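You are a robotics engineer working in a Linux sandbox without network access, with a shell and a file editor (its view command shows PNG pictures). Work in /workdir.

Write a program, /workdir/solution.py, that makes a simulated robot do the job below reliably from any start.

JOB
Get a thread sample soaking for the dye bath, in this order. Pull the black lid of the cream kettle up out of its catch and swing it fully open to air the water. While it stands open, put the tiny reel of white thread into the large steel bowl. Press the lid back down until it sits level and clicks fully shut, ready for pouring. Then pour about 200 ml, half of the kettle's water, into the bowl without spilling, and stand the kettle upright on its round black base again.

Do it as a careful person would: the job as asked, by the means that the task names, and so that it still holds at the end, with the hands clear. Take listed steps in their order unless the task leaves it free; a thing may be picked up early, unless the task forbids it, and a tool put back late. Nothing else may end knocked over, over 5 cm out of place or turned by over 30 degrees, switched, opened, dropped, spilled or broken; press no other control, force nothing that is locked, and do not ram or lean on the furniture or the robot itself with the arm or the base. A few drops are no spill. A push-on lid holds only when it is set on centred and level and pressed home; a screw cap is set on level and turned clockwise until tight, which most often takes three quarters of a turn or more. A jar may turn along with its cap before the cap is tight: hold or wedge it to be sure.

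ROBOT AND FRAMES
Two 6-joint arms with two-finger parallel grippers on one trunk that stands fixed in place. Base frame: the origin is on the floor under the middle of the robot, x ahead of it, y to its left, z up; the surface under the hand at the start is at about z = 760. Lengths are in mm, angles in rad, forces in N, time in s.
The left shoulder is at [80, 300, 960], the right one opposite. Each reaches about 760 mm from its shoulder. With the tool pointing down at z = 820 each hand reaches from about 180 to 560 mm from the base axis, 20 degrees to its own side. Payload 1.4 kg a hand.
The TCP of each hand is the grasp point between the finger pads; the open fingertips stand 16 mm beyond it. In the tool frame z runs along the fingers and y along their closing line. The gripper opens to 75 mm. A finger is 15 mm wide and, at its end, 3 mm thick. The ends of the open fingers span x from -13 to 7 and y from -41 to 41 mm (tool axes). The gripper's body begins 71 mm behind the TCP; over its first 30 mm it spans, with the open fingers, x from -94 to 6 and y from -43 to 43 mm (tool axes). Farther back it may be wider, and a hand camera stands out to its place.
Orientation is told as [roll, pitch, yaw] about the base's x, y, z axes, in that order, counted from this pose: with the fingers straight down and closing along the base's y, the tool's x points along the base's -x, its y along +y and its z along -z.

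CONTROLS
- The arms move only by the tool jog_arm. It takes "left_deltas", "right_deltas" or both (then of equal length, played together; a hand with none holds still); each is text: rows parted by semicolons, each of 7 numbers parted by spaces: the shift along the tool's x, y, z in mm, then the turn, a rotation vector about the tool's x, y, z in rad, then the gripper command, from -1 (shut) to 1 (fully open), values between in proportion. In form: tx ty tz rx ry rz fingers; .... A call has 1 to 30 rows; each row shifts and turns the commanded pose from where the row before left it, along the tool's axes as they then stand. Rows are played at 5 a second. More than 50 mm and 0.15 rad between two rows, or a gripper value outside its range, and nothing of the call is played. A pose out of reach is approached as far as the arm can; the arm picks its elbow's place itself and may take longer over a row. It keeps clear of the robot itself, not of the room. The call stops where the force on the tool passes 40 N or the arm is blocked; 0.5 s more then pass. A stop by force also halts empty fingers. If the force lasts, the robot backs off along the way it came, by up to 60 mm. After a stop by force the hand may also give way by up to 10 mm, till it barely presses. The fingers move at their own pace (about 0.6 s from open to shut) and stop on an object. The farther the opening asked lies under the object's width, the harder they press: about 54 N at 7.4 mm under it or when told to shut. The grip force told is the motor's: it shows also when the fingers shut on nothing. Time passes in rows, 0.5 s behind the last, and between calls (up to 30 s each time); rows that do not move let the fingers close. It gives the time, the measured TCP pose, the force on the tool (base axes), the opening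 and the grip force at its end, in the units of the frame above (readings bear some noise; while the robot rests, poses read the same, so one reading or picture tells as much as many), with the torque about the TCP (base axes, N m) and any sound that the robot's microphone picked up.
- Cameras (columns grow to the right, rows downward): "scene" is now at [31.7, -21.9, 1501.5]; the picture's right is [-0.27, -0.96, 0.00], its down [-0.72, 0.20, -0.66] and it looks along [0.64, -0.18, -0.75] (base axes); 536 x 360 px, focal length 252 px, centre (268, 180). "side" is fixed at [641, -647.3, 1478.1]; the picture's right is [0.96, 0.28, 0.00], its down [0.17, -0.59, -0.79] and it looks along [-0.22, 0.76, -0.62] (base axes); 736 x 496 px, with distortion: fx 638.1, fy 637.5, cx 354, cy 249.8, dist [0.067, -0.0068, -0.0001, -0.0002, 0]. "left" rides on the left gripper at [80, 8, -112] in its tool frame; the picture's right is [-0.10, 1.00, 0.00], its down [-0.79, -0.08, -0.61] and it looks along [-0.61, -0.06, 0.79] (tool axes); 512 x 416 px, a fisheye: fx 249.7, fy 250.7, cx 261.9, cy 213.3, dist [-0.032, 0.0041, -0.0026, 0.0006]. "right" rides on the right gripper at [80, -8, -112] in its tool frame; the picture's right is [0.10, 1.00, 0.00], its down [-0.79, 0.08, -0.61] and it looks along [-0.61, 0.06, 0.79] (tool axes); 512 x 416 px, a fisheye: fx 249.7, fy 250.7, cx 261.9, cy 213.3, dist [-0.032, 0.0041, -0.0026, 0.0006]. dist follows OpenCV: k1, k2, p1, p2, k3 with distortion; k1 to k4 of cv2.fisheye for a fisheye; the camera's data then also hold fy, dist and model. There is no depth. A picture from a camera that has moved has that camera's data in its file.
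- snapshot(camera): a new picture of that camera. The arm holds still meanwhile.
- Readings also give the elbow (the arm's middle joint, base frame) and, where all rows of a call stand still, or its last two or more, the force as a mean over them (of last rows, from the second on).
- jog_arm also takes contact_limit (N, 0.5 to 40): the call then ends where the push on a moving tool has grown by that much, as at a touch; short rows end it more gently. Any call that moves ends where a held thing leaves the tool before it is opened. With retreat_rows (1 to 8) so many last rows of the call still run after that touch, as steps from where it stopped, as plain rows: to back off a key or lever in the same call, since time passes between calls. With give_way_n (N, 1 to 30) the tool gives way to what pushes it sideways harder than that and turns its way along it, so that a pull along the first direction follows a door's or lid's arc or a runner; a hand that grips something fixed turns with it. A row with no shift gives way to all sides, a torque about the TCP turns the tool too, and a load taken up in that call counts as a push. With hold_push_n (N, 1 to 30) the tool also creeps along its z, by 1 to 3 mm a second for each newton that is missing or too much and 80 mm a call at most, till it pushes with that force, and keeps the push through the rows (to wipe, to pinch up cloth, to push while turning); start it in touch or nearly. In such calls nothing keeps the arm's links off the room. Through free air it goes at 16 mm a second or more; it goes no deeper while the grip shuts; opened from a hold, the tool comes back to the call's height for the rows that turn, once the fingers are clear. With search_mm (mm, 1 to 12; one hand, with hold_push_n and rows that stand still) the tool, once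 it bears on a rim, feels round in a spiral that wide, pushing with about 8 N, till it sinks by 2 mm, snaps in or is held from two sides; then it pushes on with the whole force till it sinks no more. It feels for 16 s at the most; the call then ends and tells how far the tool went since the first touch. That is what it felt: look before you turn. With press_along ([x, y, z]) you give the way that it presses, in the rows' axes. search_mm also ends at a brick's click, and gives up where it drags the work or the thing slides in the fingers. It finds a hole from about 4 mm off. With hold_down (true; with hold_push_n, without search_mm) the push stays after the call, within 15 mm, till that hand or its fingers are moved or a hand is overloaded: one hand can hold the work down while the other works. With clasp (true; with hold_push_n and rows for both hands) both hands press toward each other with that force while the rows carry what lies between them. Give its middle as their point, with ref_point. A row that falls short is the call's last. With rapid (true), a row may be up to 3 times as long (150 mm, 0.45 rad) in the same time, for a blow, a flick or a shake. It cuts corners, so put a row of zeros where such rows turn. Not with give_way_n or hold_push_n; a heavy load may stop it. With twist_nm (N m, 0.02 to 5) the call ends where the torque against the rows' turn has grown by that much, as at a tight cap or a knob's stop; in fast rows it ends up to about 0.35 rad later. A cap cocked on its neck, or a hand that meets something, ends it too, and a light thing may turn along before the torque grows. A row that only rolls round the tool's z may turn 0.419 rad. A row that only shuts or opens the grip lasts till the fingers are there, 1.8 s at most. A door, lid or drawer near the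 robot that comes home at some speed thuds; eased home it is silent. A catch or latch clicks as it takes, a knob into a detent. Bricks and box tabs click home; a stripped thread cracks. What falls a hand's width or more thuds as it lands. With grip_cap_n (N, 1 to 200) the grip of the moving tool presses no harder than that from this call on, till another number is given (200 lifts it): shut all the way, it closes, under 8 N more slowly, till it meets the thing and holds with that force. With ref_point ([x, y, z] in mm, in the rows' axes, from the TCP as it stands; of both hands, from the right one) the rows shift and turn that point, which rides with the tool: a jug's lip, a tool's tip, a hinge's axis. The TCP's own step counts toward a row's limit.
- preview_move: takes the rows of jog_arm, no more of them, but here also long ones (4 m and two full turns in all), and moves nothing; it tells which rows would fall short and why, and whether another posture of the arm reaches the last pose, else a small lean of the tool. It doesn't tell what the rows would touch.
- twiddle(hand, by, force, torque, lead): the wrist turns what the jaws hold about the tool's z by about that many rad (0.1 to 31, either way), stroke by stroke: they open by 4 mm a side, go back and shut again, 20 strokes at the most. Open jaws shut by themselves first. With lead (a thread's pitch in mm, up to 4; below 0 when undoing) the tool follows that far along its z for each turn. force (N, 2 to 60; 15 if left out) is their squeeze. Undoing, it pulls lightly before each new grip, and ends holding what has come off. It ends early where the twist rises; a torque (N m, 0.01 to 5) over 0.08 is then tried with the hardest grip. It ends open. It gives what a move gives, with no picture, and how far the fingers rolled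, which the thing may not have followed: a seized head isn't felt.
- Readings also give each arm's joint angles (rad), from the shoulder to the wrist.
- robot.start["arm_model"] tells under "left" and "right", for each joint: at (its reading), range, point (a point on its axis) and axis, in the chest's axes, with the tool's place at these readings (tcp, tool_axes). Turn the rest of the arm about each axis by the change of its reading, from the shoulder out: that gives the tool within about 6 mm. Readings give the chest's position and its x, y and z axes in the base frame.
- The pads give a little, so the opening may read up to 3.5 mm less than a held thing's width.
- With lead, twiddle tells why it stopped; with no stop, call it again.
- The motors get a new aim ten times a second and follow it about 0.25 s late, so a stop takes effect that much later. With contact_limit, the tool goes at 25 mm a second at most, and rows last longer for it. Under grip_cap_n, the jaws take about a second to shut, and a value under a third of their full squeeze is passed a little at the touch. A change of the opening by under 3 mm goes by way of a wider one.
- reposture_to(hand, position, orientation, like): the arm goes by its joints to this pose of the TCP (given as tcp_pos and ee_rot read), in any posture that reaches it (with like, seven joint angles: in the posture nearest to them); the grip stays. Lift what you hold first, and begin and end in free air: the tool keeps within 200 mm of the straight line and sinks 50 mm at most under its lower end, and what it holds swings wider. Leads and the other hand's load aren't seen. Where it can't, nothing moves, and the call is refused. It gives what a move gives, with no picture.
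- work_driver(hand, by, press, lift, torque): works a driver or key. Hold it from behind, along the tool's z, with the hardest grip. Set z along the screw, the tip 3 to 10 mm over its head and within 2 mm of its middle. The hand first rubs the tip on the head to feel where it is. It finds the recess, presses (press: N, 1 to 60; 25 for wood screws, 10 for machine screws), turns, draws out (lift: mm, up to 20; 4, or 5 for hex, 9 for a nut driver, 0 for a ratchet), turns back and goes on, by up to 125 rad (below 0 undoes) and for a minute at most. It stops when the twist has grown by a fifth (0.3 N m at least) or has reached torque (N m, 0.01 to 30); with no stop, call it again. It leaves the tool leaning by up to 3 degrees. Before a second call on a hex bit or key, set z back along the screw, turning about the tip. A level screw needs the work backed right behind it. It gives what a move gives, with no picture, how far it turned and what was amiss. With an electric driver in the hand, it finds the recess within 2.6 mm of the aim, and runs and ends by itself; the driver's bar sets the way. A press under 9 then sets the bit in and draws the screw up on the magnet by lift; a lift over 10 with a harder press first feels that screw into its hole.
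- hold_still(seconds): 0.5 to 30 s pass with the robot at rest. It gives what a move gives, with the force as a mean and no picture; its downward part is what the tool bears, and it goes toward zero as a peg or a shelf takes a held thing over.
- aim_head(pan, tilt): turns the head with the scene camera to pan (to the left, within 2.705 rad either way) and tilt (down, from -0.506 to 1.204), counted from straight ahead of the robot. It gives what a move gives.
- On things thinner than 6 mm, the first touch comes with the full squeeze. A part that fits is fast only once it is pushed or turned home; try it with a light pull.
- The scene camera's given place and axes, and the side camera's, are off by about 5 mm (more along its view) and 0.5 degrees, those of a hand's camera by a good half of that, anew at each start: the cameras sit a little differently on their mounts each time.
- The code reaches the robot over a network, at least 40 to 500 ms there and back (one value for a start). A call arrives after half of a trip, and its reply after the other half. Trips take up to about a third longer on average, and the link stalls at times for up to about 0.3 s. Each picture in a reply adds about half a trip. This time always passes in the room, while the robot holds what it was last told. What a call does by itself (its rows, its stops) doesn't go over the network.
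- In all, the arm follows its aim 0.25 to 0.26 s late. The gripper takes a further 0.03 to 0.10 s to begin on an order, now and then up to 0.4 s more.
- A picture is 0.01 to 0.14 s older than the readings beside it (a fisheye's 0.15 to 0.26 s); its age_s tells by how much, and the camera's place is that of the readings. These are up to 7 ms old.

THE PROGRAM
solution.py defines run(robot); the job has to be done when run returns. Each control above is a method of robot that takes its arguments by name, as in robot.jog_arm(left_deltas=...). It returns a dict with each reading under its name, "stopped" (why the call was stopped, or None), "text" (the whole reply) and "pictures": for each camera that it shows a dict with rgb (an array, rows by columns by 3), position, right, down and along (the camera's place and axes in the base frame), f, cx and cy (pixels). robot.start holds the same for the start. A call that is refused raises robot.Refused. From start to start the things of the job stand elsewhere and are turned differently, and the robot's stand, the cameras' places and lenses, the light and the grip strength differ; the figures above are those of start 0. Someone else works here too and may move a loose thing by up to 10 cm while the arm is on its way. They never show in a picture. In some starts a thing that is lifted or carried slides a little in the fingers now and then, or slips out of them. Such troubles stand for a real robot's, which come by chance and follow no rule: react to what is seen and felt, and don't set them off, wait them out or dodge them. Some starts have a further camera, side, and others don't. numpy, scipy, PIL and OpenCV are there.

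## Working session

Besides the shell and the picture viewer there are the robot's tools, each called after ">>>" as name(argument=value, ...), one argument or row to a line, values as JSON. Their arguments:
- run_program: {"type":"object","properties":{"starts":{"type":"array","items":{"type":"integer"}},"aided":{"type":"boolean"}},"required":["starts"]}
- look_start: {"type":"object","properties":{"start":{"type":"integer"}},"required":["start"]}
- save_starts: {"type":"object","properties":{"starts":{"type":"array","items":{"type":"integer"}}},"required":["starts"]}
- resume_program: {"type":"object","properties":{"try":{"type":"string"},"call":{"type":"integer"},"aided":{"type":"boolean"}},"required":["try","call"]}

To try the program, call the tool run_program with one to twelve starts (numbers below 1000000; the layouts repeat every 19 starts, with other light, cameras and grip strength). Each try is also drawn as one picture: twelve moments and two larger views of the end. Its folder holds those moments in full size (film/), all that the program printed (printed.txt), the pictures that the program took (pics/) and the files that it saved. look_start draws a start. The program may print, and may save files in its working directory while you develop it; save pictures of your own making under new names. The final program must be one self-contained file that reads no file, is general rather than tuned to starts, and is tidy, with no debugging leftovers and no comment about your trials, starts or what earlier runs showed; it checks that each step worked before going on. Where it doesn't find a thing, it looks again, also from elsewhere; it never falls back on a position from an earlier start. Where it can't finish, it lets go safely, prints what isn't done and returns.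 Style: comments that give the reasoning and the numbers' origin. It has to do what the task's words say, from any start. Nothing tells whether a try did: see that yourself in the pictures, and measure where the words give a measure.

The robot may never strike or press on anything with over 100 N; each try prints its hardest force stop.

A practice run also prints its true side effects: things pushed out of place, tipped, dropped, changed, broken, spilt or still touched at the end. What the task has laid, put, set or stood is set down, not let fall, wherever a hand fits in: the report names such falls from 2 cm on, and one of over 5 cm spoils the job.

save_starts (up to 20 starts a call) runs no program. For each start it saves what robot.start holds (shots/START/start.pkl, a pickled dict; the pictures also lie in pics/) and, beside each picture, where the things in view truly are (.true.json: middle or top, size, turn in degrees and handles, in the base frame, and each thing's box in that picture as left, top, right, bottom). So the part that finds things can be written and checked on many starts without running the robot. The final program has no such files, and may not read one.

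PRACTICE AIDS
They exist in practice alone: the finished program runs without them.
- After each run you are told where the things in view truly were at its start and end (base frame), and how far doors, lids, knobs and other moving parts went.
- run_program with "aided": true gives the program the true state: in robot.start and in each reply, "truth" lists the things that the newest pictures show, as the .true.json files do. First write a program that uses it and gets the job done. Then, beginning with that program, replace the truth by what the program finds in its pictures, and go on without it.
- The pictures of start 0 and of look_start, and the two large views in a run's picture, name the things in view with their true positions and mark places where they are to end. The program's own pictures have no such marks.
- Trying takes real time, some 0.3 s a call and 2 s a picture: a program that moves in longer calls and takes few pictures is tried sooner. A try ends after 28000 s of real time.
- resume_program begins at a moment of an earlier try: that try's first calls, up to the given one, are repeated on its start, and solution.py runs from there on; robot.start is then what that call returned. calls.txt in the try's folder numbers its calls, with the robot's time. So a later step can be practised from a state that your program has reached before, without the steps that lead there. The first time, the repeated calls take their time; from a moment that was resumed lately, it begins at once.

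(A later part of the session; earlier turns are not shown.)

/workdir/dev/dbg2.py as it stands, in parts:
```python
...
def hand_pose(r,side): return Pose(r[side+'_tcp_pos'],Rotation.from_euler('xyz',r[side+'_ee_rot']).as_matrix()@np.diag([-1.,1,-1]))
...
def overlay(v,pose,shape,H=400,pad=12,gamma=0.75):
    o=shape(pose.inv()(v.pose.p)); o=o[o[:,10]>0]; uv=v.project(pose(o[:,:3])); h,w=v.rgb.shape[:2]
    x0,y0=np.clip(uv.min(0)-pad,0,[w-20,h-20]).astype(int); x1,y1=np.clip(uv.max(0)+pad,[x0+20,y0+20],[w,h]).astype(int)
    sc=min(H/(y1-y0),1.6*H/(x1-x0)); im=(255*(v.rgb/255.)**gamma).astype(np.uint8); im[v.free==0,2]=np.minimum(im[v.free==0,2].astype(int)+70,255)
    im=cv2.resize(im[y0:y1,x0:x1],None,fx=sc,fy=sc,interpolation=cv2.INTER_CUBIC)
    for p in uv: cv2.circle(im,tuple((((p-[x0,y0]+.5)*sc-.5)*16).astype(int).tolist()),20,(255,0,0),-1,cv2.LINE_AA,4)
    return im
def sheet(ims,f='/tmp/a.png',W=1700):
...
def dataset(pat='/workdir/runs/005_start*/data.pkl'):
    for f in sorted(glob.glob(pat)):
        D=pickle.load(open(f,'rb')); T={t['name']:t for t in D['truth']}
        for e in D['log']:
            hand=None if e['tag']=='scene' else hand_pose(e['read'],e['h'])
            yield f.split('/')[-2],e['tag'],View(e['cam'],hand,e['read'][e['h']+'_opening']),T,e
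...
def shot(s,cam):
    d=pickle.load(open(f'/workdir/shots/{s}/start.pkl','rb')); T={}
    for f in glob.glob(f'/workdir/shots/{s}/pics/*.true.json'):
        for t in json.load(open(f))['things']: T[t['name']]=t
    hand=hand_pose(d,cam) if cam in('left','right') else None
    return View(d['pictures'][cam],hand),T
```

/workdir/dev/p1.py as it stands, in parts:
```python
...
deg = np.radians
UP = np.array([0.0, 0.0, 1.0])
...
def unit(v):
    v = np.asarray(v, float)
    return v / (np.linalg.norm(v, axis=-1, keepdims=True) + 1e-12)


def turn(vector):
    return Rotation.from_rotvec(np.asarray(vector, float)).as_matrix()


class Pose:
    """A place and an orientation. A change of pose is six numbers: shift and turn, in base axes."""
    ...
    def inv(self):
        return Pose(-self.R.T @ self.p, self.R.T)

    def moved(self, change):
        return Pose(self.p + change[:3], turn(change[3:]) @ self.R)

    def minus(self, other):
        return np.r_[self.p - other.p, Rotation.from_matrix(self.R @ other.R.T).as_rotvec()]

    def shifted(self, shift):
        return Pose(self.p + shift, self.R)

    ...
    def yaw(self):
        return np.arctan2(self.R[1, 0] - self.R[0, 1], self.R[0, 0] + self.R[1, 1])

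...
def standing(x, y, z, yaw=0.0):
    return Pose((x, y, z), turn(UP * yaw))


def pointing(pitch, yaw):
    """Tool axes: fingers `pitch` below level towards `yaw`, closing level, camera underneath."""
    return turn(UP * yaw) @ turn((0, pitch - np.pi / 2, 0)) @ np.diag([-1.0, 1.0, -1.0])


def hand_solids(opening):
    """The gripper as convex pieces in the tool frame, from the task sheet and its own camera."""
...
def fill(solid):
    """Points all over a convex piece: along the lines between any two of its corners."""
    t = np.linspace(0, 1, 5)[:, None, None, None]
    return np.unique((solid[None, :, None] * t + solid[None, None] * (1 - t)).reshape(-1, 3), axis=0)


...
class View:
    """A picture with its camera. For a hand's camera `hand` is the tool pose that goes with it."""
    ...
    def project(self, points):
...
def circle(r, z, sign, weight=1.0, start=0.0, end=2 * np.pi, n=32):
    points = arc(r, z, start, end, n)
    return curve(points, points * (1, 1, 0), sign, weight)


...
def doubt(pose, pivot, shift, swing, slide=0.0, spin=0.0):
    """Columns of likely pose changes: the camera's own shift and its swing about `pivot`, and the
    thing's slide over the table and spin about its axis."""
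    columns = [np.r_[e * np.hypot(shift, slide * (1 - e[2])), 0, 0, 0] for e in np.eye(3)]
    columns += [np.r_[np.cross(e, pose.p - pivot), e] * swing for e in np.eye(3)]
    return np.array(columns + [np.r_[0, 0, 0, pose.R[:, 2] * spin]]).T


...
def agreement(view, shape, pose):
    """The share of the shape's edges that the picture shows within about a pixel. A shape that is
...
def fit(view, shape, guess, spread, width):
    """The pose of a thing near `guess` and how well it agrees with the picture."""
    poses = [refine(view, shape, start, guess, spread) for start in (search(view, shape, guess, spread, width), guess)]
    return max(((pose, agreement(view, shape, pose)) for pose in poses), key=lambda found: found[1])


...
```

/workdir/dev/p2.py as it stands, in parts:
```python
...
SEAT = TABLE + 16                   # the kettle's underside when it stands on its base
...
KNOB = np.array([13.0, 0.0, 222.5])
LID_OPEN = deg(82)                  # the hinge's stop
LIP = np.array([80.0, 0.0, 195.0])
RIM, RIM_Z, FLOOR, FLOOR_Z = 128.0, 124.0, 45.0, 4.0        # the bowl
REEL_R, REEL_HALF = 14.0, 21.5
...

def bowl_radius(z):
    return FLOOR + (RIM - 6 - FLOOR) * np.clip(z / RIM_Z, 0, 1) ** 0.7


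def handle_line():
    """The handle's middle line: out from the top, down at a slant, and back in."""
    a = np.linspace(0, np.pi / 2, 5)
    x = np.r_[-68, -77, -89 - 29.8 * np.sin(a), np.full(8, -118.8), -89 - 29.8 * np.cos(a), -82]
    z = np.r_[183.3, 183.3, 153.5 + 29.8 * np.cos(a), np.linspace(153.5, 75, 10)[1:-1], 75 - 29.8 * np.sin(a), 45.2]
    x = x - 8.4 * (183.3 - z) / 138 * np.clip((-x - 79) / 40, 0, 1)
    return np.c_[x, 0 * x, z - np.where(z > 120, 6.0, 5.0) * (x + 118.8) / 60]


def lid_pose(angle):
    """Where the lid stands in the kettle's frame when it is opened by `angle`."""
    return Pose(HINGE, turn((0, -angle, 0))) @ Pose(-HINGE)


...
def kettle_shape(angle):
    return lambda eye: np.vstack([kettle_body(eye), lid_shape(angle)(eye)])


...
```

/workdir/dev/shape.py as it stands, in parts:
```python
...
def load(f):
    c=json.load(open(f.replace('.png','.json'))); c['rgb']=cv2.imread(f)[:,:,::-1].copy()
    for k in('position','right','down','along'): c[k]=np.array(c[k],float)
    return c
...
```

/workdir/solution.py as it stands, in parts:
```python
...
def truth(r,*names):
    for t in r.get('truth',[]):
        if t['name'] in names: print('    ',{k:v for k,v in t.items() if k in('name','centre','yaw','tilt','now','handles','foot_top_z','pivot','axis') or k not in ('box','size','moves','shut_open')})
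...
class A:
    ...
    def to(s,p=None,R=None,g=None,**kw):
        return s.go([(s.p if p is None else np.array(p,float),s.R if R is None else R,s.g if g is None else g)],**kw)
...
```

```bash
cd /workdir; cat > dev/p3.py <<'EOF'

# ------------------------------------------------------------------ the arms

STIFFNESS = np.array([80.0, 80, 100, 30, 10, 10])       # N m/rad, from the sag under a known load


class Arm:
    """One arm. Its joints are soft, so the command has to lead the wanted pose (`goal`): by the sag
    that a known load gives, and by `lead`, which is learnt from where the readings say it got to."""

    def __init__(self, robot, side, readings):
        self.robot, self.side, self.readings = robot, side, readings
        self.command = self.goal = self.pose()
        self.lead = np.zeros(6)
        self.opening = 75.0
        self.weight, self.balance = 0.0, np.zeros(3)    # the load (N) and its middle in the tool frame

    def read(self, name):
        return np.array(self.readings[f'{self.side}_{name}'], float)

    def pose(self):
        R = Rotation.from_euler('xyz', self.read('ee_rot')).as_matrix()
        return Pose(self.read('tcp_pos'), R @ np.diag([-1.0, 1.0, -1.0]))

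    def look(self):
        picture = self.robot.snapshot(camera=self.side)['pictures'][self.side]
        return View(picture, self.pose(), float(self.read('opening')))

    def jacobian(self):
        """How the tool shifts and turns for each joint, in the present posture."""
        model, angles = self.robot.start['arm_model'][self.side], self.read('joint angles')
        link, axes = Pose(self.readings['chest position']), []
        for j in (0, 1, 3, 4, 5, 6):                    # the third of the seven entries is no joint
            point, axis = np.array(model['point'][j], float), unit(model['axis'][j])
            axes.append((link(point), link.R @ axis))
            link = link @ Pose(point, turn(axis * (angles[j] - model['at'][j]))) @ Pose(-point)
        return np.array([np.r_[np.cross(axis, link(model['tcp']) - point), axis] for point, axis in axes]).T

    def sag(self):
        J, force = self.jacobian(), -self.weight * UP
        return J @ (J.T @ np.r_[force, np.cross(self.pose().R @ self.balance, force)] / 1000 / STIFFNESS)

    def move(self, *way, opening=None, step=30.0, swing=0.1, **options):
        """Go through these poses, `step` mm and `swing` rad a row at most. Tells why it stopped."""
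        self.opening = self.opening if opening is None else opening
        offset, path = self.lead - self.sag(), [self.command]
        for goal in way or [self.goal]:
            start, change = path[-1], goal.moved(offset).minus(path[-1])
            n = int(max(np.linalg.norm(change[:3]) / step, np.linalg.norm(change[3:]) / swing)) + 1
            path += [start.moved(change * (i + 1) / n) for i in range(n)]
            self.goal = goal
        rows = [np.r_[(a.inv() @ b).minus(Pose()), self.opening / 37.5 - 1] for a, b in zip(path, path[1:])]
        self.command = path[-1]
        for first in range(0, len(rows), 30):
            text = ';'.join(' '.join(f'{v:.5f}' for v in row) for row in rows[first:first + 30])
            reply = self.robot.jog_arm(**{self.side + '_deltas': text}, **options)
            self.readings.update(reply)
            if reply['stopped']:                        # the robot then commands the pose that it has
                self.command = self.goal = self.pose()
                self.lead = self.sag()
                return reply['stopped']
        return None

    def error(self):
        return self.goal.minus(self.pose())

    def settle(self, mm=1.5, tries=4):
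        """In free air: work off what friction and sag leave of the way to the goal."""
        for _ in range(tries):
            error = self.error()
            if np.linalg.norm(error[:3]) < mm and np.linalg.norm(error[3:]) < deg(mm):
                break
            self.lead += 0.8 * error
            self.move()
EOF
cat > dev/dv.py <<'EOF'

# ---- development hooks
import pickle, time
np.set_printoptions(precision=1, suppress=True, linewidth=200)
LOG = []
class Spy:
    def __init__(s, robot):
        s.r = robot; s.start = robot.start; s.Refused = robot.Refused; s.n = 0; s.truth = {}; s.last = robot.start; s.take(robot.start); s.verbose = True
    def take(s, r):
        for t in r.get('truth', []): s.truth[t['name']] = t
    def __getattr__(s, name):
        f = getattr(s.r, name)
        def call(**kw):
            r = f(**kw); s.n += 1; s.take(r)
            if name == 'snapshot':
                LOG.append(dict(n=s.n, camera=kw['camera'], cam=r['pictures'][kw['camera']], read={k: v for k, v in s.last.items() if k not in ('pictures', 'truth')}, truth=r.get('truth'), fits=[]))
            elif name != 'preview_move':
                s.last = r
                extra = [l for l in r['text'].split('\n') if not l.startswith(('left_', 'right_', 'chest', 'head', 'time', 'right joints', 'left joints')) and l.strip()]
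                if r['stopped'] or any('ound' in l or 'hear' in l for l in extra): print('   !!', s.n, r['time_s'], r['stopped'], extra)
            return r
        return call
def st(a, tag=''):
    e = a.error(); l = a.command.minus(a.pose())
    print(f'{tag:10s} #{a.robot.n} t={a.readings["time_s"]:.1f}', a.pose().p, 'err', e[:3], np.degrees(e[3:]), 'lag', l[:3], np.degrees(l[3:]), 'F', a.read('wrist_force'), 'T', np.round(a.read('wrist_torque'), 2).tolist(), 'op', a.read('opening'), a.read('grasp_force'))
def tr(robot, *names):
    print('      ', *[(n, {k: v for k, v in robot.truth[n].items() if k in ('centre', 'tilt', 'yaw', 'now')}) for n in names])
def dump():
    pickle.dump(LOG, open('log.pkl', 'wb'))
EOF
cat > dev/mk2.sh <<'EOF'
#!/bin/bash
cd /workdir/dev; cat p1.py p2.py p3.py dv.py "$@" > ../solution.py
EOF
chmod +x dev/mk2.sh
python3 - <<'EOF'
import pickle
d=pickle.load(open('/workdir/shots/0/start.pkl','rb'))
print({k:(v if k not in('pictures','text','arm_model') else '...') for k,v in d.items()})
print(d['arm_model']['right'])
EOF
cat > dev/e5.py <<'EOF'
def run(robot):
    robot = Spy(robot); rd = dict(robot.start)
    a = Arm(robot, 'right', rd); b = Arm(robot, 'left', rd)
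    K = standing(*robot.truth['kettle base']['centre'][:2], SEAT, np.pi / 2); K0 = K
    a.move(a.goal.shifted((-40, 0, 130))); b.move(Pose((340, 470, 1020), b.goal.R))
    def grasp(K, pitch, back):
        return Pose(K(KNOB), pointing(deg(pitch), K.yaw() - np.pi / 2 + deg(10))).back(back)
    for pitch, back, sh, sw in ((40, 130, 10, 4), (30, 55, 4, 2)):
        a.move(grasp(K, pitch, back), opening=50); st(a, 'look'); a.settle(); st(a, 'settled')
        v = a.look(); K, s = fit(v, kettle_shape(0), K, doubt(K, a.pose().p, sh, deg(sw), 5, 0.05), 9)
        d = K.minus(K0); print('   fit', s, d[:3], np.degrees(d[3:]))
    a.move(grasp(K, 30, 3), step=12); a.settle(); st(a, 'at'); a.look()
    a.move(opening=0); st(a, 'shut'); a.look(); tr(robot, 'kettle', 'kettle lid')
    hold = K.inv() @ a.pose(); a.lead = a.command.minus(a.pose())
    for ang in (3, 6, 9, 12, 16, 20, 30, 40, 50, 60, 70, 76, 80, 83, 86):
        a.move(K @ lid_pose(deg(ang)) @ hold, step=5, swing=0.06); st(a, f'lid{ang}')
        robot.snapshot(camera='scene'); tr(robot, 'kettle', 'kettle lid')
    a.look()
    a.move(opening=50); st(a, 'open'); a.move(a.goal.back(60)); a.look(); tr(robot, 'kettle', 'kettle lid')
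    robot.hold_still(seconds=10); a.look(); tr(robot, 'kettle', 'kettle lid')
    dump()
EOF
dev/mk2.sh e5.py
```

```text
{'stopped': None, 'text': '...', 'time_s': 0.0, 'left_tcp_pos': [394.2, 299.6, 890.8], 'left_ee_rot': [0.007, 0.01, -0.01], 'left_wrist_force': [0.1, -0.4, -0.2], 'left_wrist_torque': [0.01, -0.02, -0.04], 'left_opening': 74.7, 'left_grasp_force': 0.0, 'left_joint angles': [0.005, 0.459, 0.0, 1.616, 1.077, 1.578, -0.005], 'left_elbow': [198.2, 297.6, 1198.4], 'right_tcp_pos': [397.5, -299.9, 885.6], 'right_ee_rot': [-0.005, -0.004, 0.007], 'right_wrist_force': [-0.1, 0.6, -0.2], 'right_wrist_torque': [-0.02, 0.02, 0.04], 'right_opening': 75.3, 'right_grasp_force': 0.1, 'right_joint angles': [0.003, 0.464, 0.0, 1.628, 1.045, 1.576, -0.005], 'right_elbow': [199.3, -299.2, 1197.6], 'chest position': [0.1, 0.1, 959.9], 'chest axes': [[1.0, 0.0, 0.0], [0.0, 1.0, 0.0], [0.0, 0.0, 1.0]], 'head pan, tilt': [-0.276, 0.846], 'pictures': '...', 'arm_model': '...'}
{'at': [0.00297, 0.46461, 0.0, 1.62804, 1.04545, 1.57516, -0.00454], 'range': [[-2.58309, 3.01942], [-1.53589, 2.05949], [0.0, 0.0], [0.03491, 3.05433], [-1.53589, 1.53589], [0.03491, 3.10669], [-2.05949, 2.05949]], 'point': [[60.0, -300.0, -40.9], [80.0, -299.9, 0.0], [80.0, -299.9, 0.0], [198.3, -299.6, 236.0], [440.6, -298.8, 165.9], [480.3, -298.7, 92.0], [441.0, -299.0, 56.6]], 'axis': [[0.0, 0.0, 1.0], [-0.003, 1.0, 0.0], [0.0, 0.0, 0.0], [-0.003, 1.0, 0.0], [-0.003, 1.0, 0.0], [-1.0, -0.003, -0.0034], [0.0034, -0.0044, -1.0]], 'slides': [False, False, False, False, False, False, False], 'tcp': [397.4, -299.9, -74.6], 'tool_axes': [[-1.0, -0.0075, -0.0034], [-0.0075, 1.0, -0.0044], [0.0034, -0.0044, -1.0]]}
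```

>>> run_program(
  starts=[0],
  aided=true,
)

```text
start 0: the program ran to its end; ended at 59 s after 50 calls; force stops 0; side effects: none; picture: runs/006_start0/film.png
truly, at the start (base frame, mm): kettle lid middle [561.0, -143.0, 975.0], turned to -0.0 degrees (shut 0.0, open 82.0); thread spool middle [393.0, 220.0, 781.0], turned -48.0 degrees; dye bowl middle [580.0, 120.0, 822.0], turned -90.0 degrees; kettle middle [560.0, -171.0, 874.0], turned -90.0 degrees; kettle switch middle [463.0, -195.0, 798.0], turned to 0.0 degrees (shut 0.0, open 14.0); kettle plug middle [540.0, -380.0, 781.0], turned -90.0 degrees; kettle base cord middle [569.0, -268.0, 769.0]; kettle base middle [560.0, -140.0, 771.0], turned -90.0 degrees; ball winder core middle [740.0, -180.0, 807.0], turned -90.0 degrees; ball winder core middle [800.0, -260.0, 807.0], turned -90.0 degrees; ball winder crank middle [660.0, -620.0, 823.0], turned to 0.0 degrees (shut 0.0, open 360.0); taut yarn hank middle [676.0, 600.0, 813.0], turned -90.0 degrees
truly, at the end (base frame, mm): kettle lid middle [563.0, -194.0, 1032.0], turned to 81.8 degrees (shut 0.0, open 82.0); thread spool middle [393.0, 220.0, 781.0], turned -48.0 degrees; dye bowl middle [580.0, 120.0, 822.0], turned -90.0 degrees; kettle middle [562.0, -172.0, 874.0], turned -89.0 degrees; kettle base top [561.0, -140.0, 777.0], turned 0.0 degrees; kettle switch middle [466.0, -198.0, 798.0], turned to 0.0 degrees (shut 0.0, open 14.0); kettle base cord middle [569.0, -267.0, 769.0]; kettle plug middle [540.0, -380.0, 781.0], turned -90.0 degrees; kettle base middle [561.0, -140.0, 771.0], turned -90.0 degrees; ball winder core middle [740.0, -180.0, 807.0], turned -90.0 degrees; ball winder core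 middle [800.0, -260.0, 807.0], turned -90.0 degrees; taut yarn hank middle [676.0, 600.0, 813.0], turned -90.0 degrees; empty spool middle [800.0, -40.0, 811.0], turned -90.0 degrees; full spool middle [870.0, -110.0, 811.0], turned -90.0 degrees; ball winder crank middle [660.0, -620.0, 823.0], turned to 0.0 degrees (shut 0.0, open 360.0)
truly, parts that move: kettle lid turns from 0 (shut) to 82 (open) degrees: -0 at the start, -0 to 82 on the way, 81.8 at the end; kettle switch turns from 0 (shut) to 14 (open) degrees: 0 at the start, 0 to 0 on the way, 0 at the end; ball winder crank turns from 0 (shut) to 360 (open) degrees: 0 at the start, 0 to 0 on the way, 0 at the end
 [562.0, -172.0, 874.0], 'yaw': -89.0, 'tilt': 0}) ('kettle lid', {'centre': [563.0, -164.0, 1019.0], 'now': 49.0})
lid60      #33 t=35.5 [ 560.1 -185.  1045.9] err [ 1.5 -2.2 -0.2] [ 1.2  0.8 -1.1] lag [ 2.5 -0.1 -3.7] [ 1.1  1.  -0.6] F [-2.1 -0.7 -0.3] T [-0.03, -0.34, 0.02] op 22.5 54.1
       ('kettle', {'centre': [562.0, -172.0, 874.0], 'yaw': -89.0, 'tilt': 0}) ('kettle lid', {'centre': [562.0, -172.0, 1025.0], 'now': 59.3})
lid70      #35 t=37.6 [ 560.9 -198.7 1047.6] err [ 1.2 -1.8 -0.5] [ 1.5  1.  -1.1] lag [ 2.1  0.3 -3.9] [ 1.4  1.2 -0.6] F [-0.8 -0.3  2.6] T [-0.13, -0.19, -0.07] op 22.5 53.3
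       ('kettle', {'centre': [562.0, -172.0, 874.0], 'yaw': -89.0, 'tilt': 0}) ('kettle lid', {'centre': [563.0, -181.0, 1029.0], 'now': 69.1})
lid76      #37 t=39.2 [ 560.9 -204.6 1047.2] err [ 1.5 -3.9 -0.3] [ 1.3  1.2 -1.3] lag [ 2.4 -1.9 -3.7] [ 1.2  1.4 -0.8] F [-4.9 -0.5  2. ] T [-0.17, -0.24, 0.07] op 22.5 53.7
       ('kettle', {'centre': [562.0, -172.0, 874.0], 'yaw': -89.0, 'tilt': 0}) ('kettle lid', {'centre': [563.0, -187.0, 1031.0], 'now': 75.3})
lid80      #39 t=40.9 [ 561.  -210.  1046.8] err [ 1.5 -3.8 -0.5] [ 1.6  1.2 -1.1] lag [ 2.5 -1.8 -3.9] [ 1.5  1.5 -0.6] F [ 0.4 -0.2  0.5] T [-0.15, -0.18, 0.06] op 22.5 54.1
       ('kettle', {'centre': [562.0, -172.0, 874.0], 'yaw': -89.0, 'tilt': 0}) ('kettle lid', {'centre': [563.0, -191.0, 1032.0], 'now': 79.1})
lid83      #41 t=42.4 [ 561.3 -215.8 1045.8] err [ 1.3 -2.  -0.2] [ 1.5  1.3 -0.9] lag [ 2.3  0.1 -3.6] [ 1.5  1.6 -0.4] F [-5.8  0.8  1.9] T [-0.32, -0.14, -0.1] op 22.5 54.9
       ('kettle', {'centre': [562.0, -172.0, 874.0], 'yaw': -89.0, 'tilt': 0}) ('kettle lid', {'centre': [563.0, -194.0, 1032.0], 'now': 82.0})
lid86      #43 t=44.0 [ 561.9 -216.9 1045.9] err [ 0.9 -4.8 -1.2] [ 2.1  1.8 -1.2] lag [ 1.8 -2.7 -4.7] [ 2.1  2.  -0.7] F [-1.9  0.7  3.3] T [-0.46, 0.03, -0.06] op 22.5 54.9
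       ('kettle', {'centre': [562.0, -172.0, 874.0], 'yaw': -89.0, 'tilt': 0}) ('kettle lid', {'centre': [563.0, -194.0, 1032.0], 'now': 82.0})
open       #46 t=46.1 [ 562.  -217.2 1045.5] err [ 0.8 -4.5 -0.8] [ 0.6  0.7 -1.4] lag [ 1.7 -2.4 -4.3] [ 0.5  1.  -0.9] F [-1.3  0.5  2.3] T [-0.06, -0.01, 0.04] op 49.6 0.0
       ('kettle', {'centre': [562.0, -172.0, 874.0], 'yaw': -89.0, 'tilt': 0}) ('kettle lid', {'centre': [563.0, -194.0, 1032.0], 'now': 81.8})
       ('kettle', {'centre': [562.0, -172.0, 874.0], 'yaw': -89.0, 'tilt': 0}) ('kettle lid', {'centre': [563.0, -194.0, 1032.0], 'now': 81.8})
```

```bash
cd /workdir; head -34 runs/006_start0/printed.txt | cut -c1-230
```

```text
look       #3 t=6.8 [ 462.5 -144.3 1078.2] err [-0.6  0.   3.9] [ 0.  -0.7 -0. ] lag [-0.6  0.   3.9] [ 0.  -0.7 -0. ] F [2.6 0.  0.6] T [0.02, -0.01, 0.07] op 49.9 0.2
settled    #5 t=8.8 [ 462.1 -143.9 1081.1] err [-0.2 -0.4  1. ] [ 0.  -0.1 -0. ] lag [-0.9 -0.5  5.8] [-0.1 -1.  -0.2] F [4.4 1.7 2. ] T [-0.06, 0.08, -0.03] op 49.9 0.0
   fit 0.8727296960187112 [-5.8 -1.9 -3.9] [-1.1  0.7  2.5]
look       #7 t=11.5 [ 508.5 -134.4 1030.8] err [ 1.2 -0.5 -9. ] [-0.3  1.   0.2] lag [ 0.4 -0.7 -4.2] [-0.4  0.1  0.1] F [0.5 0.4 2.6] T [0.0, 0.07, -0.02] op 49.9 0.1
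settled    #8 t=12.7 [ 509.1 -134.3 1022.2] err [ 0.6 -0.6 -0.4] [-0.2  0.5 -0.2] lag [ 0.7 -1.2 -2.8] [-0.5  0.4 -0.1] F [-5.2 -1.9 -1.5] T [0.01, -0.07, -0.01] op 49.9 0.0
   fit 0.8391086433039445 [-3.1 -6.  -5.3] [-1.6  0.9  1.9]
at         #11 t=16.8 [ 557.8 -127.2  995. ] err [-0.6 -0.  -0.7] [0.1 0.3 0.2] lag [ 2.  -0.4 -3.5] [-0.   0.3  0.3] F [-4.4 -0.3  0.7] T [-0.04, 0.03, -0.05] op 49.9 0.0
shut       #13 t=18.7 [ 558.9 -129.6  994.9] err [-1.7  2.4 -0.6] [0.1 0.3 0.4] lag [ 0.9  2.  -3.4] [-0.1  0.2  0.5] F [-3.3 -0.9  0.6] T [-0.06, -0.02, -0.06] op 22.5 54.1
       ('kettle', {'centre': [560.0, -171.0, 874.0], 'yaw': -90.0, 'tilt': 0}) ('kettle lid', {'centre': [561.0, -143.0, 975.0], 'now': 0.0})
lid3       #15 t=20.2 [ 559.9 -131.2  996.5] err [-0.9  0.2  2.2] [ 1.6 -0.   0.1] lag [ 0.   2.3 -1.3] [1.6 0.2 0.5] F [-4.4  1.1  0.6] T [-0.39, -0.14, -0.22] op 22.5 53.9
       ('kettle', {'centre': [560.0, -171.0, 874.0], 'yaw': -90.0, 'tilt': 0}) ('kettle lid', {'centre': [561.0, -144.0, 976.0], 'now': 1.2})
lid6       #17 t=21.6 [ 559.9 -132.4 1000.5] err [-0.8 -0.2  1.9] [ 1.5 -0.  -0.1] lag [ 0.2  1.9 -1.6] [1.5 0.2 0.4] F [0.1 1.  1.5] T [-0.25, -0.12, -0.21] op 22.5 54.1
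       ('kettle', {'centre': [560.0, -171.0, 874.0], 'yaw': -90.0, 'tilt': 0}) ('kettle lid', {'centre': [561.0, -144.0, 979.0], 'now': 4.3})
lid9       #19 t=23.1 [ 560.1 -133.9 1004.1] err [-0.9 -0.4  1.9] [ 1.6 -0.  -0.2] lag [ 0.1  1.6 -1.6] [1.5 0.2 0.3] F [-5.3  0.   2.2] T [-0.4, -0.13, -0.26] op 22.5 54.0
       ('kettle', {'centre': [561.0, -172.0, 874.0], 'yaw': -90.0, 'tilt': 0}) ('kettle lid', {'centre': [561.0, -144.0, 982.0], 'now': 7.3})
lid12      #21 t=24.5 [ 560.2 -135.6 1008.3] err [-0.8 -0.7  1.2] [ 1.4 -0.1 -0.2] lag [ 0.1  1.4 -2.2] [1.4 0.1 0.3] F [1.5 1.4 2.4] T [-0.26, -0.14, -0.12] op 22.5 53.5
       ('kettle', {'centre': [561.0, -171.0, 874.0], 'yaw': -90.0, 'tilt': 0}) ('kettle lid', {'centre': [562.0, -144.0, 985.0], 'now': 10.4})
lid16      #23 t=26.2 [ 559.9 -138.  1012.7] err [-0.4 -1.2  1.3] [ 1.6 -0.  -0.3] lag [ 0.6  0.9 -2.1] [1.5 0.2 0.2] F [3.2 1.7 2.2] T [-0.25, -0.12, -0.08] op 22.5 54.5
       ('kettle', {'centre': [561.0, -171.0, 874.0], 'yaw': -90.0, 'tilt': 0}) ('kettle lid', {'centre': [562.0, -145.0, 989.0], 'now': 14.3})
lid20      #25 t=27.9 [ 560.1 -141.3 1017.7] err [-0.4 -1.1  0.6] [ 1.2 -0.1 -0.3] lag [ 0.5  1.  -2.8] [1.1 0.2 0.1] F [-0.4  1.3  2.2] T [-0.22, -0.14, -0.1] op 22.5 53.9
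       ('kettle', {'centre': [561.0, -171.0, 874.0], 'yaw': -90.0, 'tilt': 0}) ('kettle lid', {'centre': [562.0, -146.0, 994.0], 'now': 18.8})
lid30      #27 t=29.8 [ 561.1 -150.5 1027.6] err [-0.9 -1.1  0.4] [ 1.  -0.  -0.5] lag [-0.  1. -3.] [ 0.9  0.2 -0.1] F [0.7 0.2 5.3] T [-0.4, 0.18, -0.16] op 22.5 54.1
       ('kettle', {'centre': [562.0, -172.0, 874.0], 'yaw': -90.0, 'tilt': 0}) ('kettle lid', {'centre': [563.0, -151.0, 1003.0], 'now': 29.0})
lid40      #29 t=31.7 [ 560.8 -161.2 1036.4] err [-0.2 -1.1 -0.5] [ 0.5  0.4 -0.9] lag [ 0.8  0.9 -3.9] [ 0.4  0.6 -0.4] F [-0.9  0.6  1.5] T [-0.17, -0.1, -0.1] op 22.5 54.1
       ('kettle', {'centre': [562.0, -172.0, 874.0], 'yaw': -89.0, 'tilt': 0}) ('kettle lid', {'centre': [563.0, -157.0, 1012.0], 'now': 39.7})
lid50      #31 t=33.6 [ 560.6 -172.5 1041.7] err [ 0.5 -1.8  0.2] [ 1.3  0.5 -1. ] lag [ 1.5  0.2 -3.3] [ 1.2  0.8 -0.6] F [-1.5 -0.6  3.3] T [-0.2, -0.13, -0.09] op 22.5 53.6
       ('kettle', {'centre': [562.0, -172.0, 874.0], 'yaw': -89.0, 'tilt': 0}) ('kettle lid', {'centre': [563.0, -164.0, 1019.0], 'now': 49.0})
lid60      #33 t=35.5 [ 560.1 -185.  1045.9] err [ 1.5 -2.2 -0.2] [ 1.2  0.8 -1.1] lag [ 2.5 -0.1 -3.7] [ 1.1  1.  -0.6] F [-2.1 -0.7 -0.3] T [-0.03, -0.34, 0.02] op 22.5 54.1
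       ('kettle', {'centre': [562.0, -172.0, 874.0], 'yaw': -89.0, 'tilt': 0}) ('kettle lid', {'centre': [562.0, -172.0, 1025.0], 'now': 59.3})
lid70      #35 t=37.6 [ 560.9 -198.7 1047.6] err [ 1.2 -1.8 -0.5] [ 1.5  1.  -1.1] lag [ 2.1  0.3 -3.9] [ 1.4  1.2 -0.6] F [-0.8 -0.3  2.6] T [-0.13, -0.19, -0.07] op 22.5 53.3
       ('kettle', {'centre': [562.0, -172.0, 874.0], 'yaw': -89.0, 'tilt': 0}) ('kettle lid', {'centre': [563.0, -181.0, 1029.0], 'now': 69.1})
lid76      #37 t=39.2 [ 560.9 -204.6 1047.2] err [ 1.5 -3.9 -0.3] [ 1.3  1.2 -1.3] lag [ 2.4 -1.9 -3.7] [ 1.2  1.4 -0.8] F [-4.9 -0.5  2. ] T [-0.17, -0.24, 0.07] op 22.5 53.7
       ('kettle', {'centre': [562.0, -172.0, 874.0], 'yaw': -89.0, 'tilt': 0}) ('kettle lid', {'centre': [563.0, -187.0, 1031.0], 'now': 75.3})
lid80      #39 t=40.9 [ 561.  -210.  1046.8] err [ 1.5 -3.8 -0.5] [ 1.6  1.2 -1.1] lag [ 2.5 -1.8 -3.9] [ 1.5  1.5 -0.6] F [ 0.4 -0.2  0.5] T [-0.15, -0.18, 0.06] op 22.5 54.1
```

View /workdir/runs/006_start0/film.png

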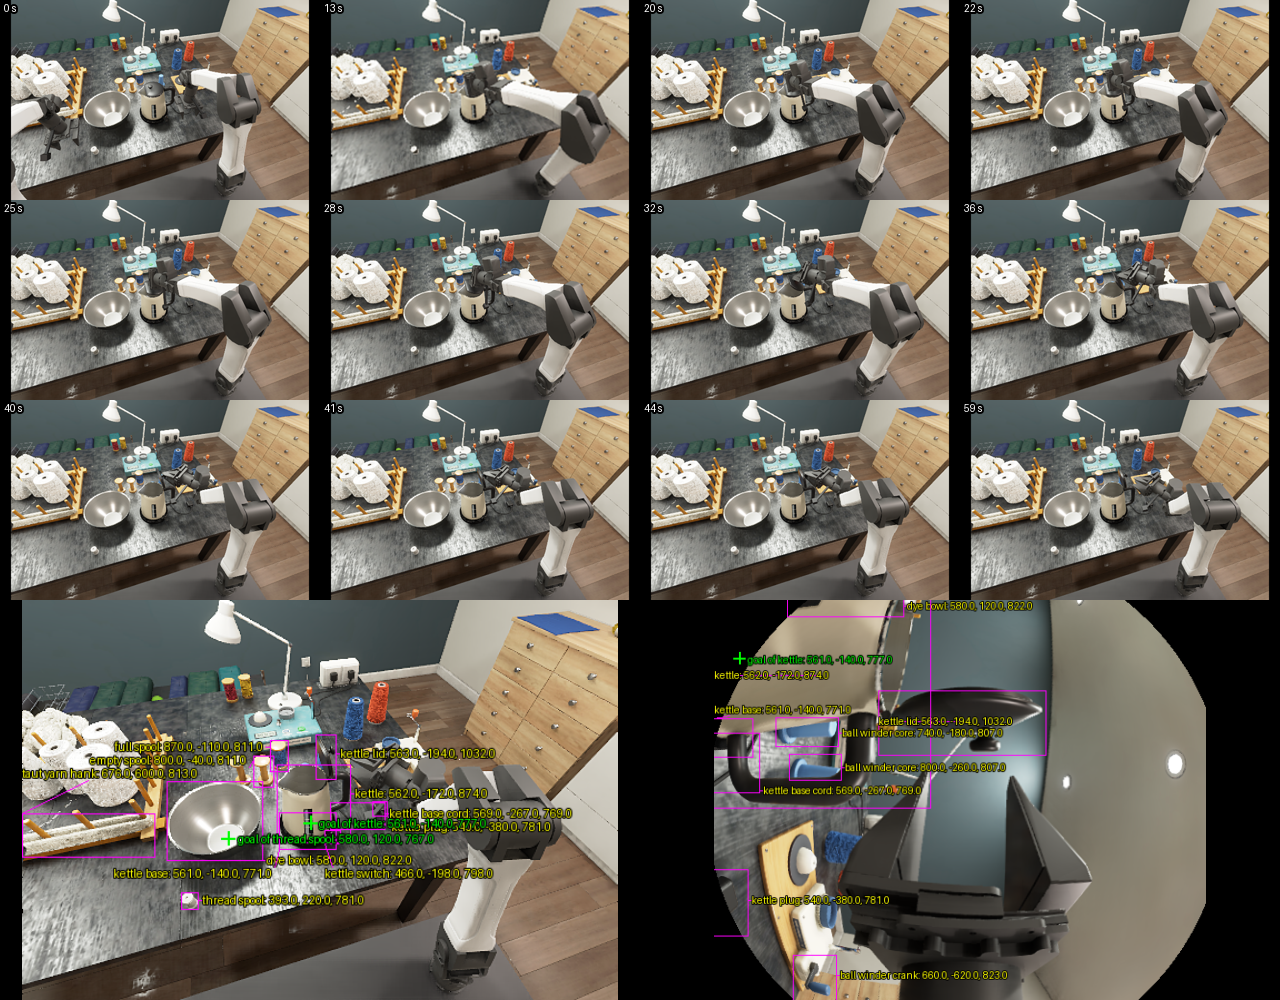

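```bash
cd /workdir/dev; cat > t5.py <<'EOF'
exec(open('p1.py').read()+open('p2.py').read())
from dbg2 import *
ims=[]
FLOOR=54.
for run,tag,v,T,e in dataset():
    if tag not in('bowl','obs','scene'): continue
    B=standing(*T['dye bowl']['centre'][:2],760)
    rim=lambda eye: circle(RIM,RIM_Z,1,n=72)
    if tag=='scene': b,s=fit(v,rim,B,doubt(B,v.pose.p,4,.006),9)
    else: b,s=fit(v,rim,B,doubt(B,v.hand.p,8,deg(4)),9)
    best=max(((agreement(v,lambda eye:circle(r,z,1,n=48),b),r,z) for r in np.arange(44,64,1.) for z in (0,2,4,6,8,10)))
    d=b.minus(B); print(run,tag,round(s,2),d[:3],np.degrees(d[3:]),best)
    if run[-2:] in('t0','t3','t5'): ims.append(overlay(v,b,bowl_shape,330))
sheet(ims)
EOF
python3 t5.py
```

```text
005_start0 scene 0.91 [0.5 9.3 4.5] [ 0.3 -0.2  0.2] (np.float64(0.7637876258926513), np.float64(58.0), 2)
005_start0 obs 0.85 [-16.3   1.6 -17.9] [ 0.3  3.1 -0. ] (np.float64(0.10933783903296841), np.float64(47.0), 10)
005_start0 bowl 0.88 [-11.1   0.5  -2.3] [-0.1  3.   0.1] (np.float64(0.5531436939872086), np.float64(55.0), 0)
005_start1 scene 0.59 [4.9 1.2 7.6] [ 0.1 -0.4  0. ] (np.float64(0.5980832841531246), np.float64(47.0), 10)
005_start1 obs 0.89 [-0.3 -3.2 -0.3] [-0.3  0.7 -0.4] (np.float64(0.07354035574603525), np.float64(51.0), 10)
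005_start1 bowl 0.81 [-6.1  2.8 -6.4] [-0.1  1.9  0.5] (np.float64(0.5907405345712102), np.float64(55.0), 0)
005_start17 scene 0.9 [-6.9  5.3 -0.2] [0.2 0.1 0.2] (np.float64(0.8786512079496921), np.float64(57.0), 4)
005_start17 obs 0.8 [ -8.1 -15.9   3.5] [-3.4  0.  -0.1] (np.float64(0.07581636668458311), np.float64(57.0), 10)
005_start17 bowl 0.76 [-3.2 -7.9  3.8] [-2.4 -1.1 -0.2] (np.float64(0.4669889889067919), np.float64(57.0), 4)
005_start3 scene 0.85 [-5.3 -5.7  1.2] [-0.2  0.  -0.1] (np.float64(0.6727132707243615), np.float64(53.0), 10)
005_start3 obs 0.83 [ 9.3 -6.9 17.3] [-1.1 -2.  -0.5] (np.float64(0.09113735381038206), np.float64(54.0), 6)
005_start3 bowl 0.83 [17.3 -1.6 11.1] [-0.9 -3.1  0.5] (np.float64(0.6159633487800253), np.float64(56.0), 0)
005_start5 scene 0.89 [-1.9 -2.1  6.7] [ 0.  -0.2 -0. ] (np.float64(0.8410615009950231), np.float64(57.0), 6)
005_start5 obs 0.81 [ 0.8 -4.8  0.8] [ 0.3 -0.3 -1.3] (np.float64(0.2004743377918325), np.float64(46.0), 10)
005_start5 bowl 0.81 [ 0.5 -2.9 -0.5] [-0.7 -0.3  0.1] (np.float64(0.581519187482137), np.float64(57.0), 0)
005_start6 scene 0.91 [-7.7  1.7 -0.9] [0.  0.1 0.1] (np.float64(0.7057141633122752), np.float64(54.0), 10)
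005_start6 obs 0.89 [-10.4  20.2 -19.6] [1.  2.6 3.2] (np.float64(0.16860608354976817), np.float64(44.0), 10)
005_start6 bowl 0.82 [-3.3 12.3 -4.7] [1.8 0.8 0.9] (np.float64(0.6687125728859785), np.float64(56.0), 0)
```

View /tmp/a.png

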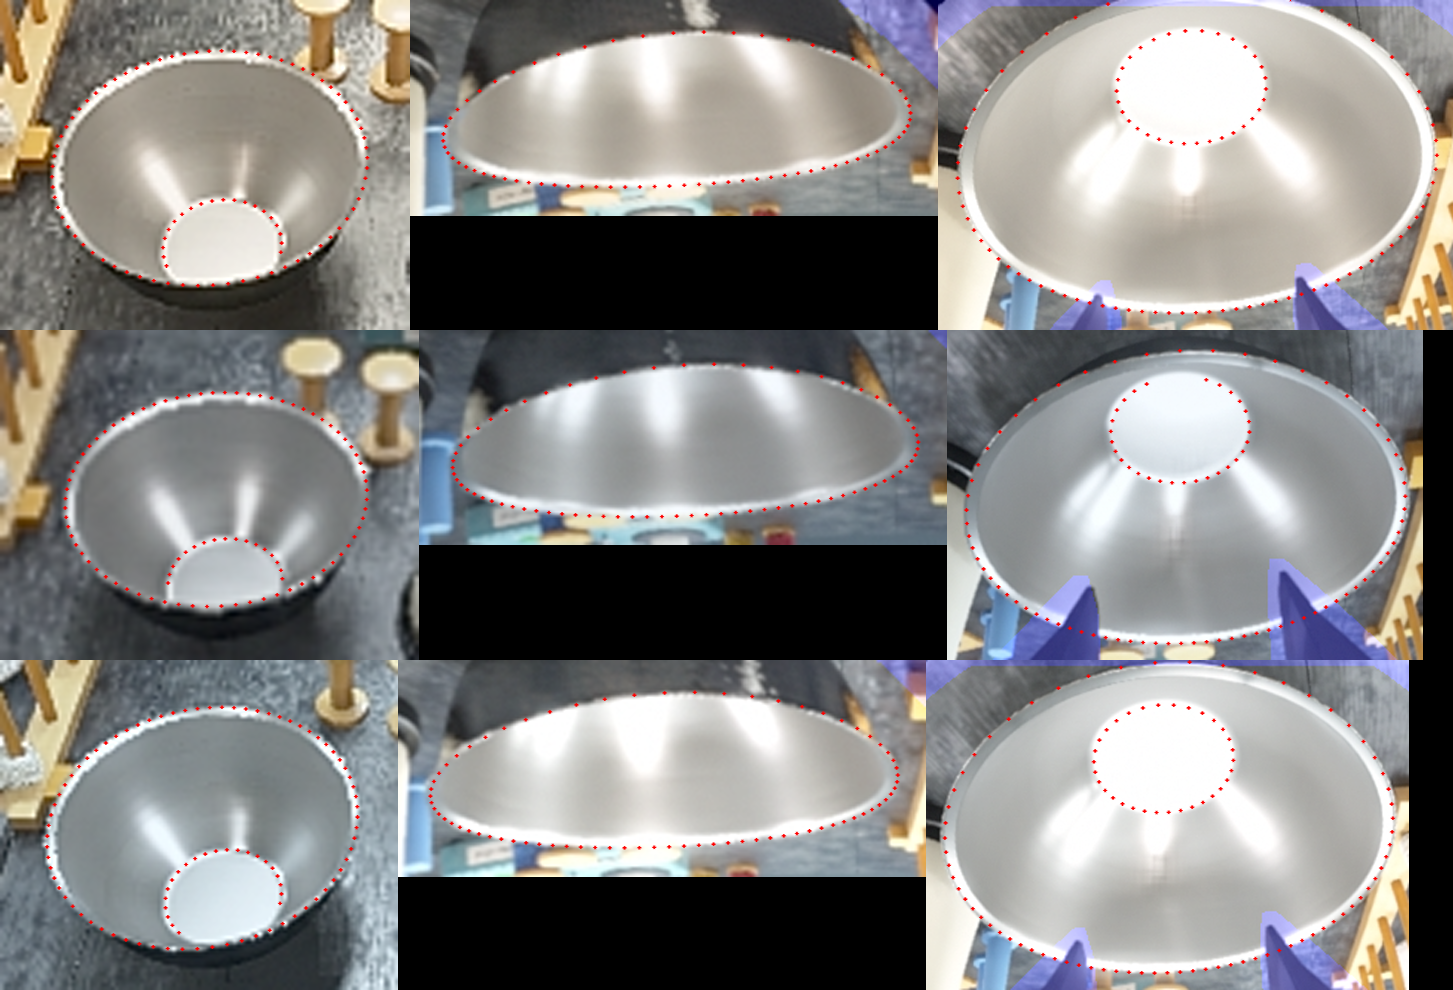

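```bash
cd /workdir/dev; python3 - <<'EOF'
s=open('p2.py').read()
s=s.replace("128.0, 124.0, 45.0, 4.0 ","128.0, 124.0, 56.0, 3.0 ")
a=s.index("def bowl_radius"); b=s.index("def handle_line")
s=s[:a]+s[b:]
s=s.replace("LIP = np.array([80.0, 0.0, 195.0])","LIP = np.array([80.0, 0.0, 195.0])\nHANDLE = np.array([-125.0, 0.0, 95.0])")
open('p2.py','w').write(s)

s=open('p3.py').read()
a=s.index("    def jacobian"); b=s.index("    def move(")
s=s[:a]+'''    def chain(self, angles):
        """The tool's pose at these joint angles, and how it shifts and turns with each joint."""
        model = self.robot.start['arm_model'][self.side]
        link, axes = Pose(self.readings['chest position']), []
        for j in JOINTS:
            point, axis = np.array(model['point'][j], float), unit(model['axis'][j])
            axes.append((link(point), link.R @ axis))
            link = link @ Pose(point, turn(axis * (angles[j] - model['at'][j]))) @ Pose(-point)
        tool = link @ Pose(model['tcp'], np.array(model['tool_axes']).T)
        return tool, np.array([np.r_[np.cross(axis, tool.p - point), axis] for point, axis in axes]).T

    def reaches(self, pose):
        """Whether joint angles well inside their ranges give this pose (damped least squares)."""
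        low, high = np.array(self.robot.start['arm_model'][self.side]['range'])[JOINTS].T
        low[2] += 0.45                                  # a nearly straight elbow has no reserve
        angles, scale = self.read('joint angles'), np.repeat([1, 200], 3)
        for _ in range(40):
            tool, J = self.chain(angles)
            error, J = pose.minus(tool) * scale, J * scale[:, None]
            if np.linalg.norm(error) < 1:
                return True
            change = np.linalg.solve(J.T @ J + 25 * np.eye(6), J.T @ error)
            angles[JOINTS] = np.clip(angles[JOINTS] + change / max(1, np.abs(change).max() / 0.3), low + 0.08, high - 0.08)
        return False

    def sag(self):
        """How far the load pulls the tool from its command."""
        tool, J = self.chain(self.read('joint angles'))
        force = -self.weight * UP
        return J @ (J.T @ np.r_[force, np.cross(tool.R @ self.balance, force)] / 1000 / STIFFNESS)

'''+s[b:]
s=s.replace("STIFFNESS =","JOINTS = [0, 1, 3, 4, 5, 6]                             # the readings' third entry is no joint\nSTIFFNESS =")
open('p3.py','w').write(s)
EOF
cat > t6.py <<'EOF'
exec(open('p1.py').read()+open('p2.py').read()+open('p3.py').read())
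from dbg2 import *
import time
class R: pass
def hand_points(opening):
    cam=[np.array([(x,y,z) for x in (66,102) for y in (-26,26) for z in (-100,-136)],float),np.array([(x,y,z) for x in (-10,80) for y in (-10,10) for z in (-112,-140)],float)]
    return np.vstack([fill(s) for s in hand_solids(opening)+cam])
HP=hand_points(50); print(len(HP))
prof=np.linspace((FLOOR,0),(RIM,RIM_Z),20)
def clear(tool,bowl):
    P=tool(HP)-bowl.p; rz=np.c_[np.hypot(P[:,0],P[:,1]),P[:,2]]
    return np.linalg.norm(rz[:,None]-prof,axis=2).min()
for s in range(19):
    d=pickle.load(open(f'/workdir/shots/{s}/start.pkl','rb')); r=R(); r.start=d; a=Arm(r,'left',d)
    v,T=shot(s,'scene'); B=standing(*T['dye bowl']['centre'][:2],760); S=np.array(T['thread spool']['centre'])
    out=[]
    yaw=np.arctan2(B.p[1]-300,B.p[0]-60)
    for pitch in (90,85,80,75,70,65,60,55):
        best=None
        for off in range(-40,41,10):
            tool=Pose(B((off*np.cos(yaw),off*np.sin(yaw),FLOOR_Z+29)),pointing(deg(pitch),yaw))
            if a.reaches(tool) and a.reaches(tool.shifted(UP*140)):
                c=clear(tool,B)
                if best is None or c>best[1]: best=(off,int(c))
        out.append((pitch,best))
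    print(s,B.p[:2],S[:2],[o for o in out if o[1]])
EOF
python3 t6.py
```

```text
765
0 [580. 120.] [393. 220.] [(70, (-40, 6)), (65, (-30, 8)), (60, (-20, 10)), (55, (-10, 8))]
1 [667. 194.] [449.  92.] [(55, (-30, 6))]
2 [645. 112.] [461. 237.] [(55, (-30, 6))]
3 [654. 111.] [394. 193.] [(55, (-40, 1))]
4 [593. 196.] [416. 174.] [(70, (-40, 6)), (65, (-30, 8)), (60, (-20, 10)), (55, (-10, 8))]
5 [514. 181.] [373. 356.] [(85, (-20, 2)), (80, (10, 5)), (75, (20, 6)), (70, (-40, 6)), (65, (-30, 8)), (60, (-20, 10)), (55, (-10, 8))]
6 [603.  82.] [413. 156.] [(65, (-40, 4)), (60, (-20, 10)), (55, (-10, 8))]
7 [637. 129.] [454.  37.] [(60, (-40, 5)), (55, (-10, 8))]
8 [630. 120.] [418. 323.] [(60, (-40, 5)), (55, (-10, 8))]
9 [580. 120.] [412. 257.] [(70, (-40, 6)), (65, (-30, 8)), (60, (-20, 10)), (55, (-10, 8))]
10 [571. 110.] [387. 154.] [(70, (-40, 6)), (65, (-30, 8)), (60, (-20, 10)), (55, (-10, 8))]
11 [580. 120.] [405. 132.] [(70, (-40, 6)), (65, (-30, 8)), (60, (-20, 10)), (55, (-10, 8))]
12 [590. 125.] [412. 253.] [(70, (-40, 6)), (65, (-30, 8)), (60, (-20, 10)), (55, (-10, 8))]
13 [571. 143.] [390.  99.] [(75, (-40, 3)), (70, (-40, 6)), (65, (-30, 8)), (60, (-20, 10)), (55, (-10, 8))]
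14 [630. 170.] [439. 192.] [(65, (-40, 4)), (60, (-20, 10)), (55, (-10, 8))]
15 [561. 171.] [342. 359.] [(80, (-40, 1)), (75, (-40, 3)), (70, (-40, 6)), (65, (-30, 8)), (60, (-20, 10)), (55, (-10, 8))]
16 [640. 106.] [399. 265.] [(55, (-30, 6))]
17 [520. 107.] [352. 285.] [(80, (-20, 2)), (75, (-40, 3)), (70, (-40, 6)), (65, (-30, 8)), (60, (-20, 10)), (55, (-10, 8))]
18 [638. 132.] [412. 168.] [(60, (-40, 5)), (55, (-10, 8))]
```

```bash
cd /workdir/dev; cat > t7.py <<'EOF'
exec(open('p1.py').read()+open('p2.py').read()+open('p3.py').read())
from dbg2 import *
import geo
ims=[]
cam=[np.array([(x,y,z) for x in (66,102) for y in (-26,26) for z in (-100,-136)],float),np.array([(x,y,z) for x in (-10,80) for y in (-10,10) for z in (-112,-140)],float)]
n=0
for s in range(19):
    d=pickle.load(open(f'/workdir/shots/{s}/start.pkl','rb'))
    if 'side' not in d['pictures']: continue
    c=d['pictures']['side']
    for h in('left','right'):
        H=hand_pose(d,h); uv=geo.project(c,H(np.vstack(cam+hand_solids(75)+[[[0,0,-240]]])))
        x0,y0=(uv.min(0)-15).astype(int); x1,y1=(uv.max(0)+15).astype(int)
        if x0<0 or y0<-30 or x1>736 or y1>496: continue
        y0=max(y0,0)
        sc=400/(y1-y0); im=cv2.resize((255*(c['rgb'][y0:y1,x0:x1,:3]/255.)**.7).astype(np.uint8),None,fx=sc,fy=sc,interpolation=cv2.INTER_CUBIC)
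        for so in cam+hand_solids(75):
            u=(geo.project(c,H(so))-[x0,y0])*sc; cv2.polylines(im,[cv2.convexHull(u.astype(np.int32))],True,(255,0,0),1)
        u=(geo.project(c,d['pictures'][h]['position'])[0]-[x0,y0])*sc; cv2.circle(im,tuple(u.astype(int).tolist()),3,(0,255,0),-1)
        ims.append(im); print(s,h,np.round(c['position']),sc)
sheet(ims[:12])
EOF
python3 t7.py
```

```text
0 left [ 641. -647. 1478.] 2.150537634408602
1 left [ 799. -604. 1460.] 2.150537634408602
2 left [ 228. -740. 1911.] 2.797202797202797
2 right [ 228. -740. 1911.] 2.6666666666666665
3 left [ 466. -515. 1690.] 2.5974025974025974
5 left [1337.  503. 1609.] 2.4390243902439024
5 right [1337.  503. 1609.] 2.6315789473684212
6 left [1062.   23. 1580.] 2.3391812865497075
6 right [1062.   23. 1580.] 2.5157232704402515
7 left [ 675. -628. 1490.] 2.150537634408602
8 left [  -5. -411. 1635.] 2.2099447513812156
9 left [ 632. -519. 1652.] 2.4691358024691357
9 right [ 632. -519. 1652.] 2.4096385542168677
10 right [ 777.  313. 1683.] 2.3529411764705883
11 right [ 545.  114. 1816.] 2.1164021164021163
12 left [ 685.   60. 1832.] 2.150537634408602
12 right [ 685.   60. 1832.] 2.2346368715083798
13 right [ 390.  306. 1779.] 2.5477707006369426
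14 left [ 307. -569. 1557.] 2.094240837696335
15 left [ 264. -531. 1689.] 2.6143790849673203
16 left [ 214.  705. 1993.] 2.816901408450704
16 right [ 214.  705. 1993.] 3.007518796992481
17 left [ 456. -529. 1697.] 2.4242424242424243
18 left [ 735.  120. 1792.] 2.1739130434782608
18 right [ 735.  120. 1792.] 2.395209580838323
```

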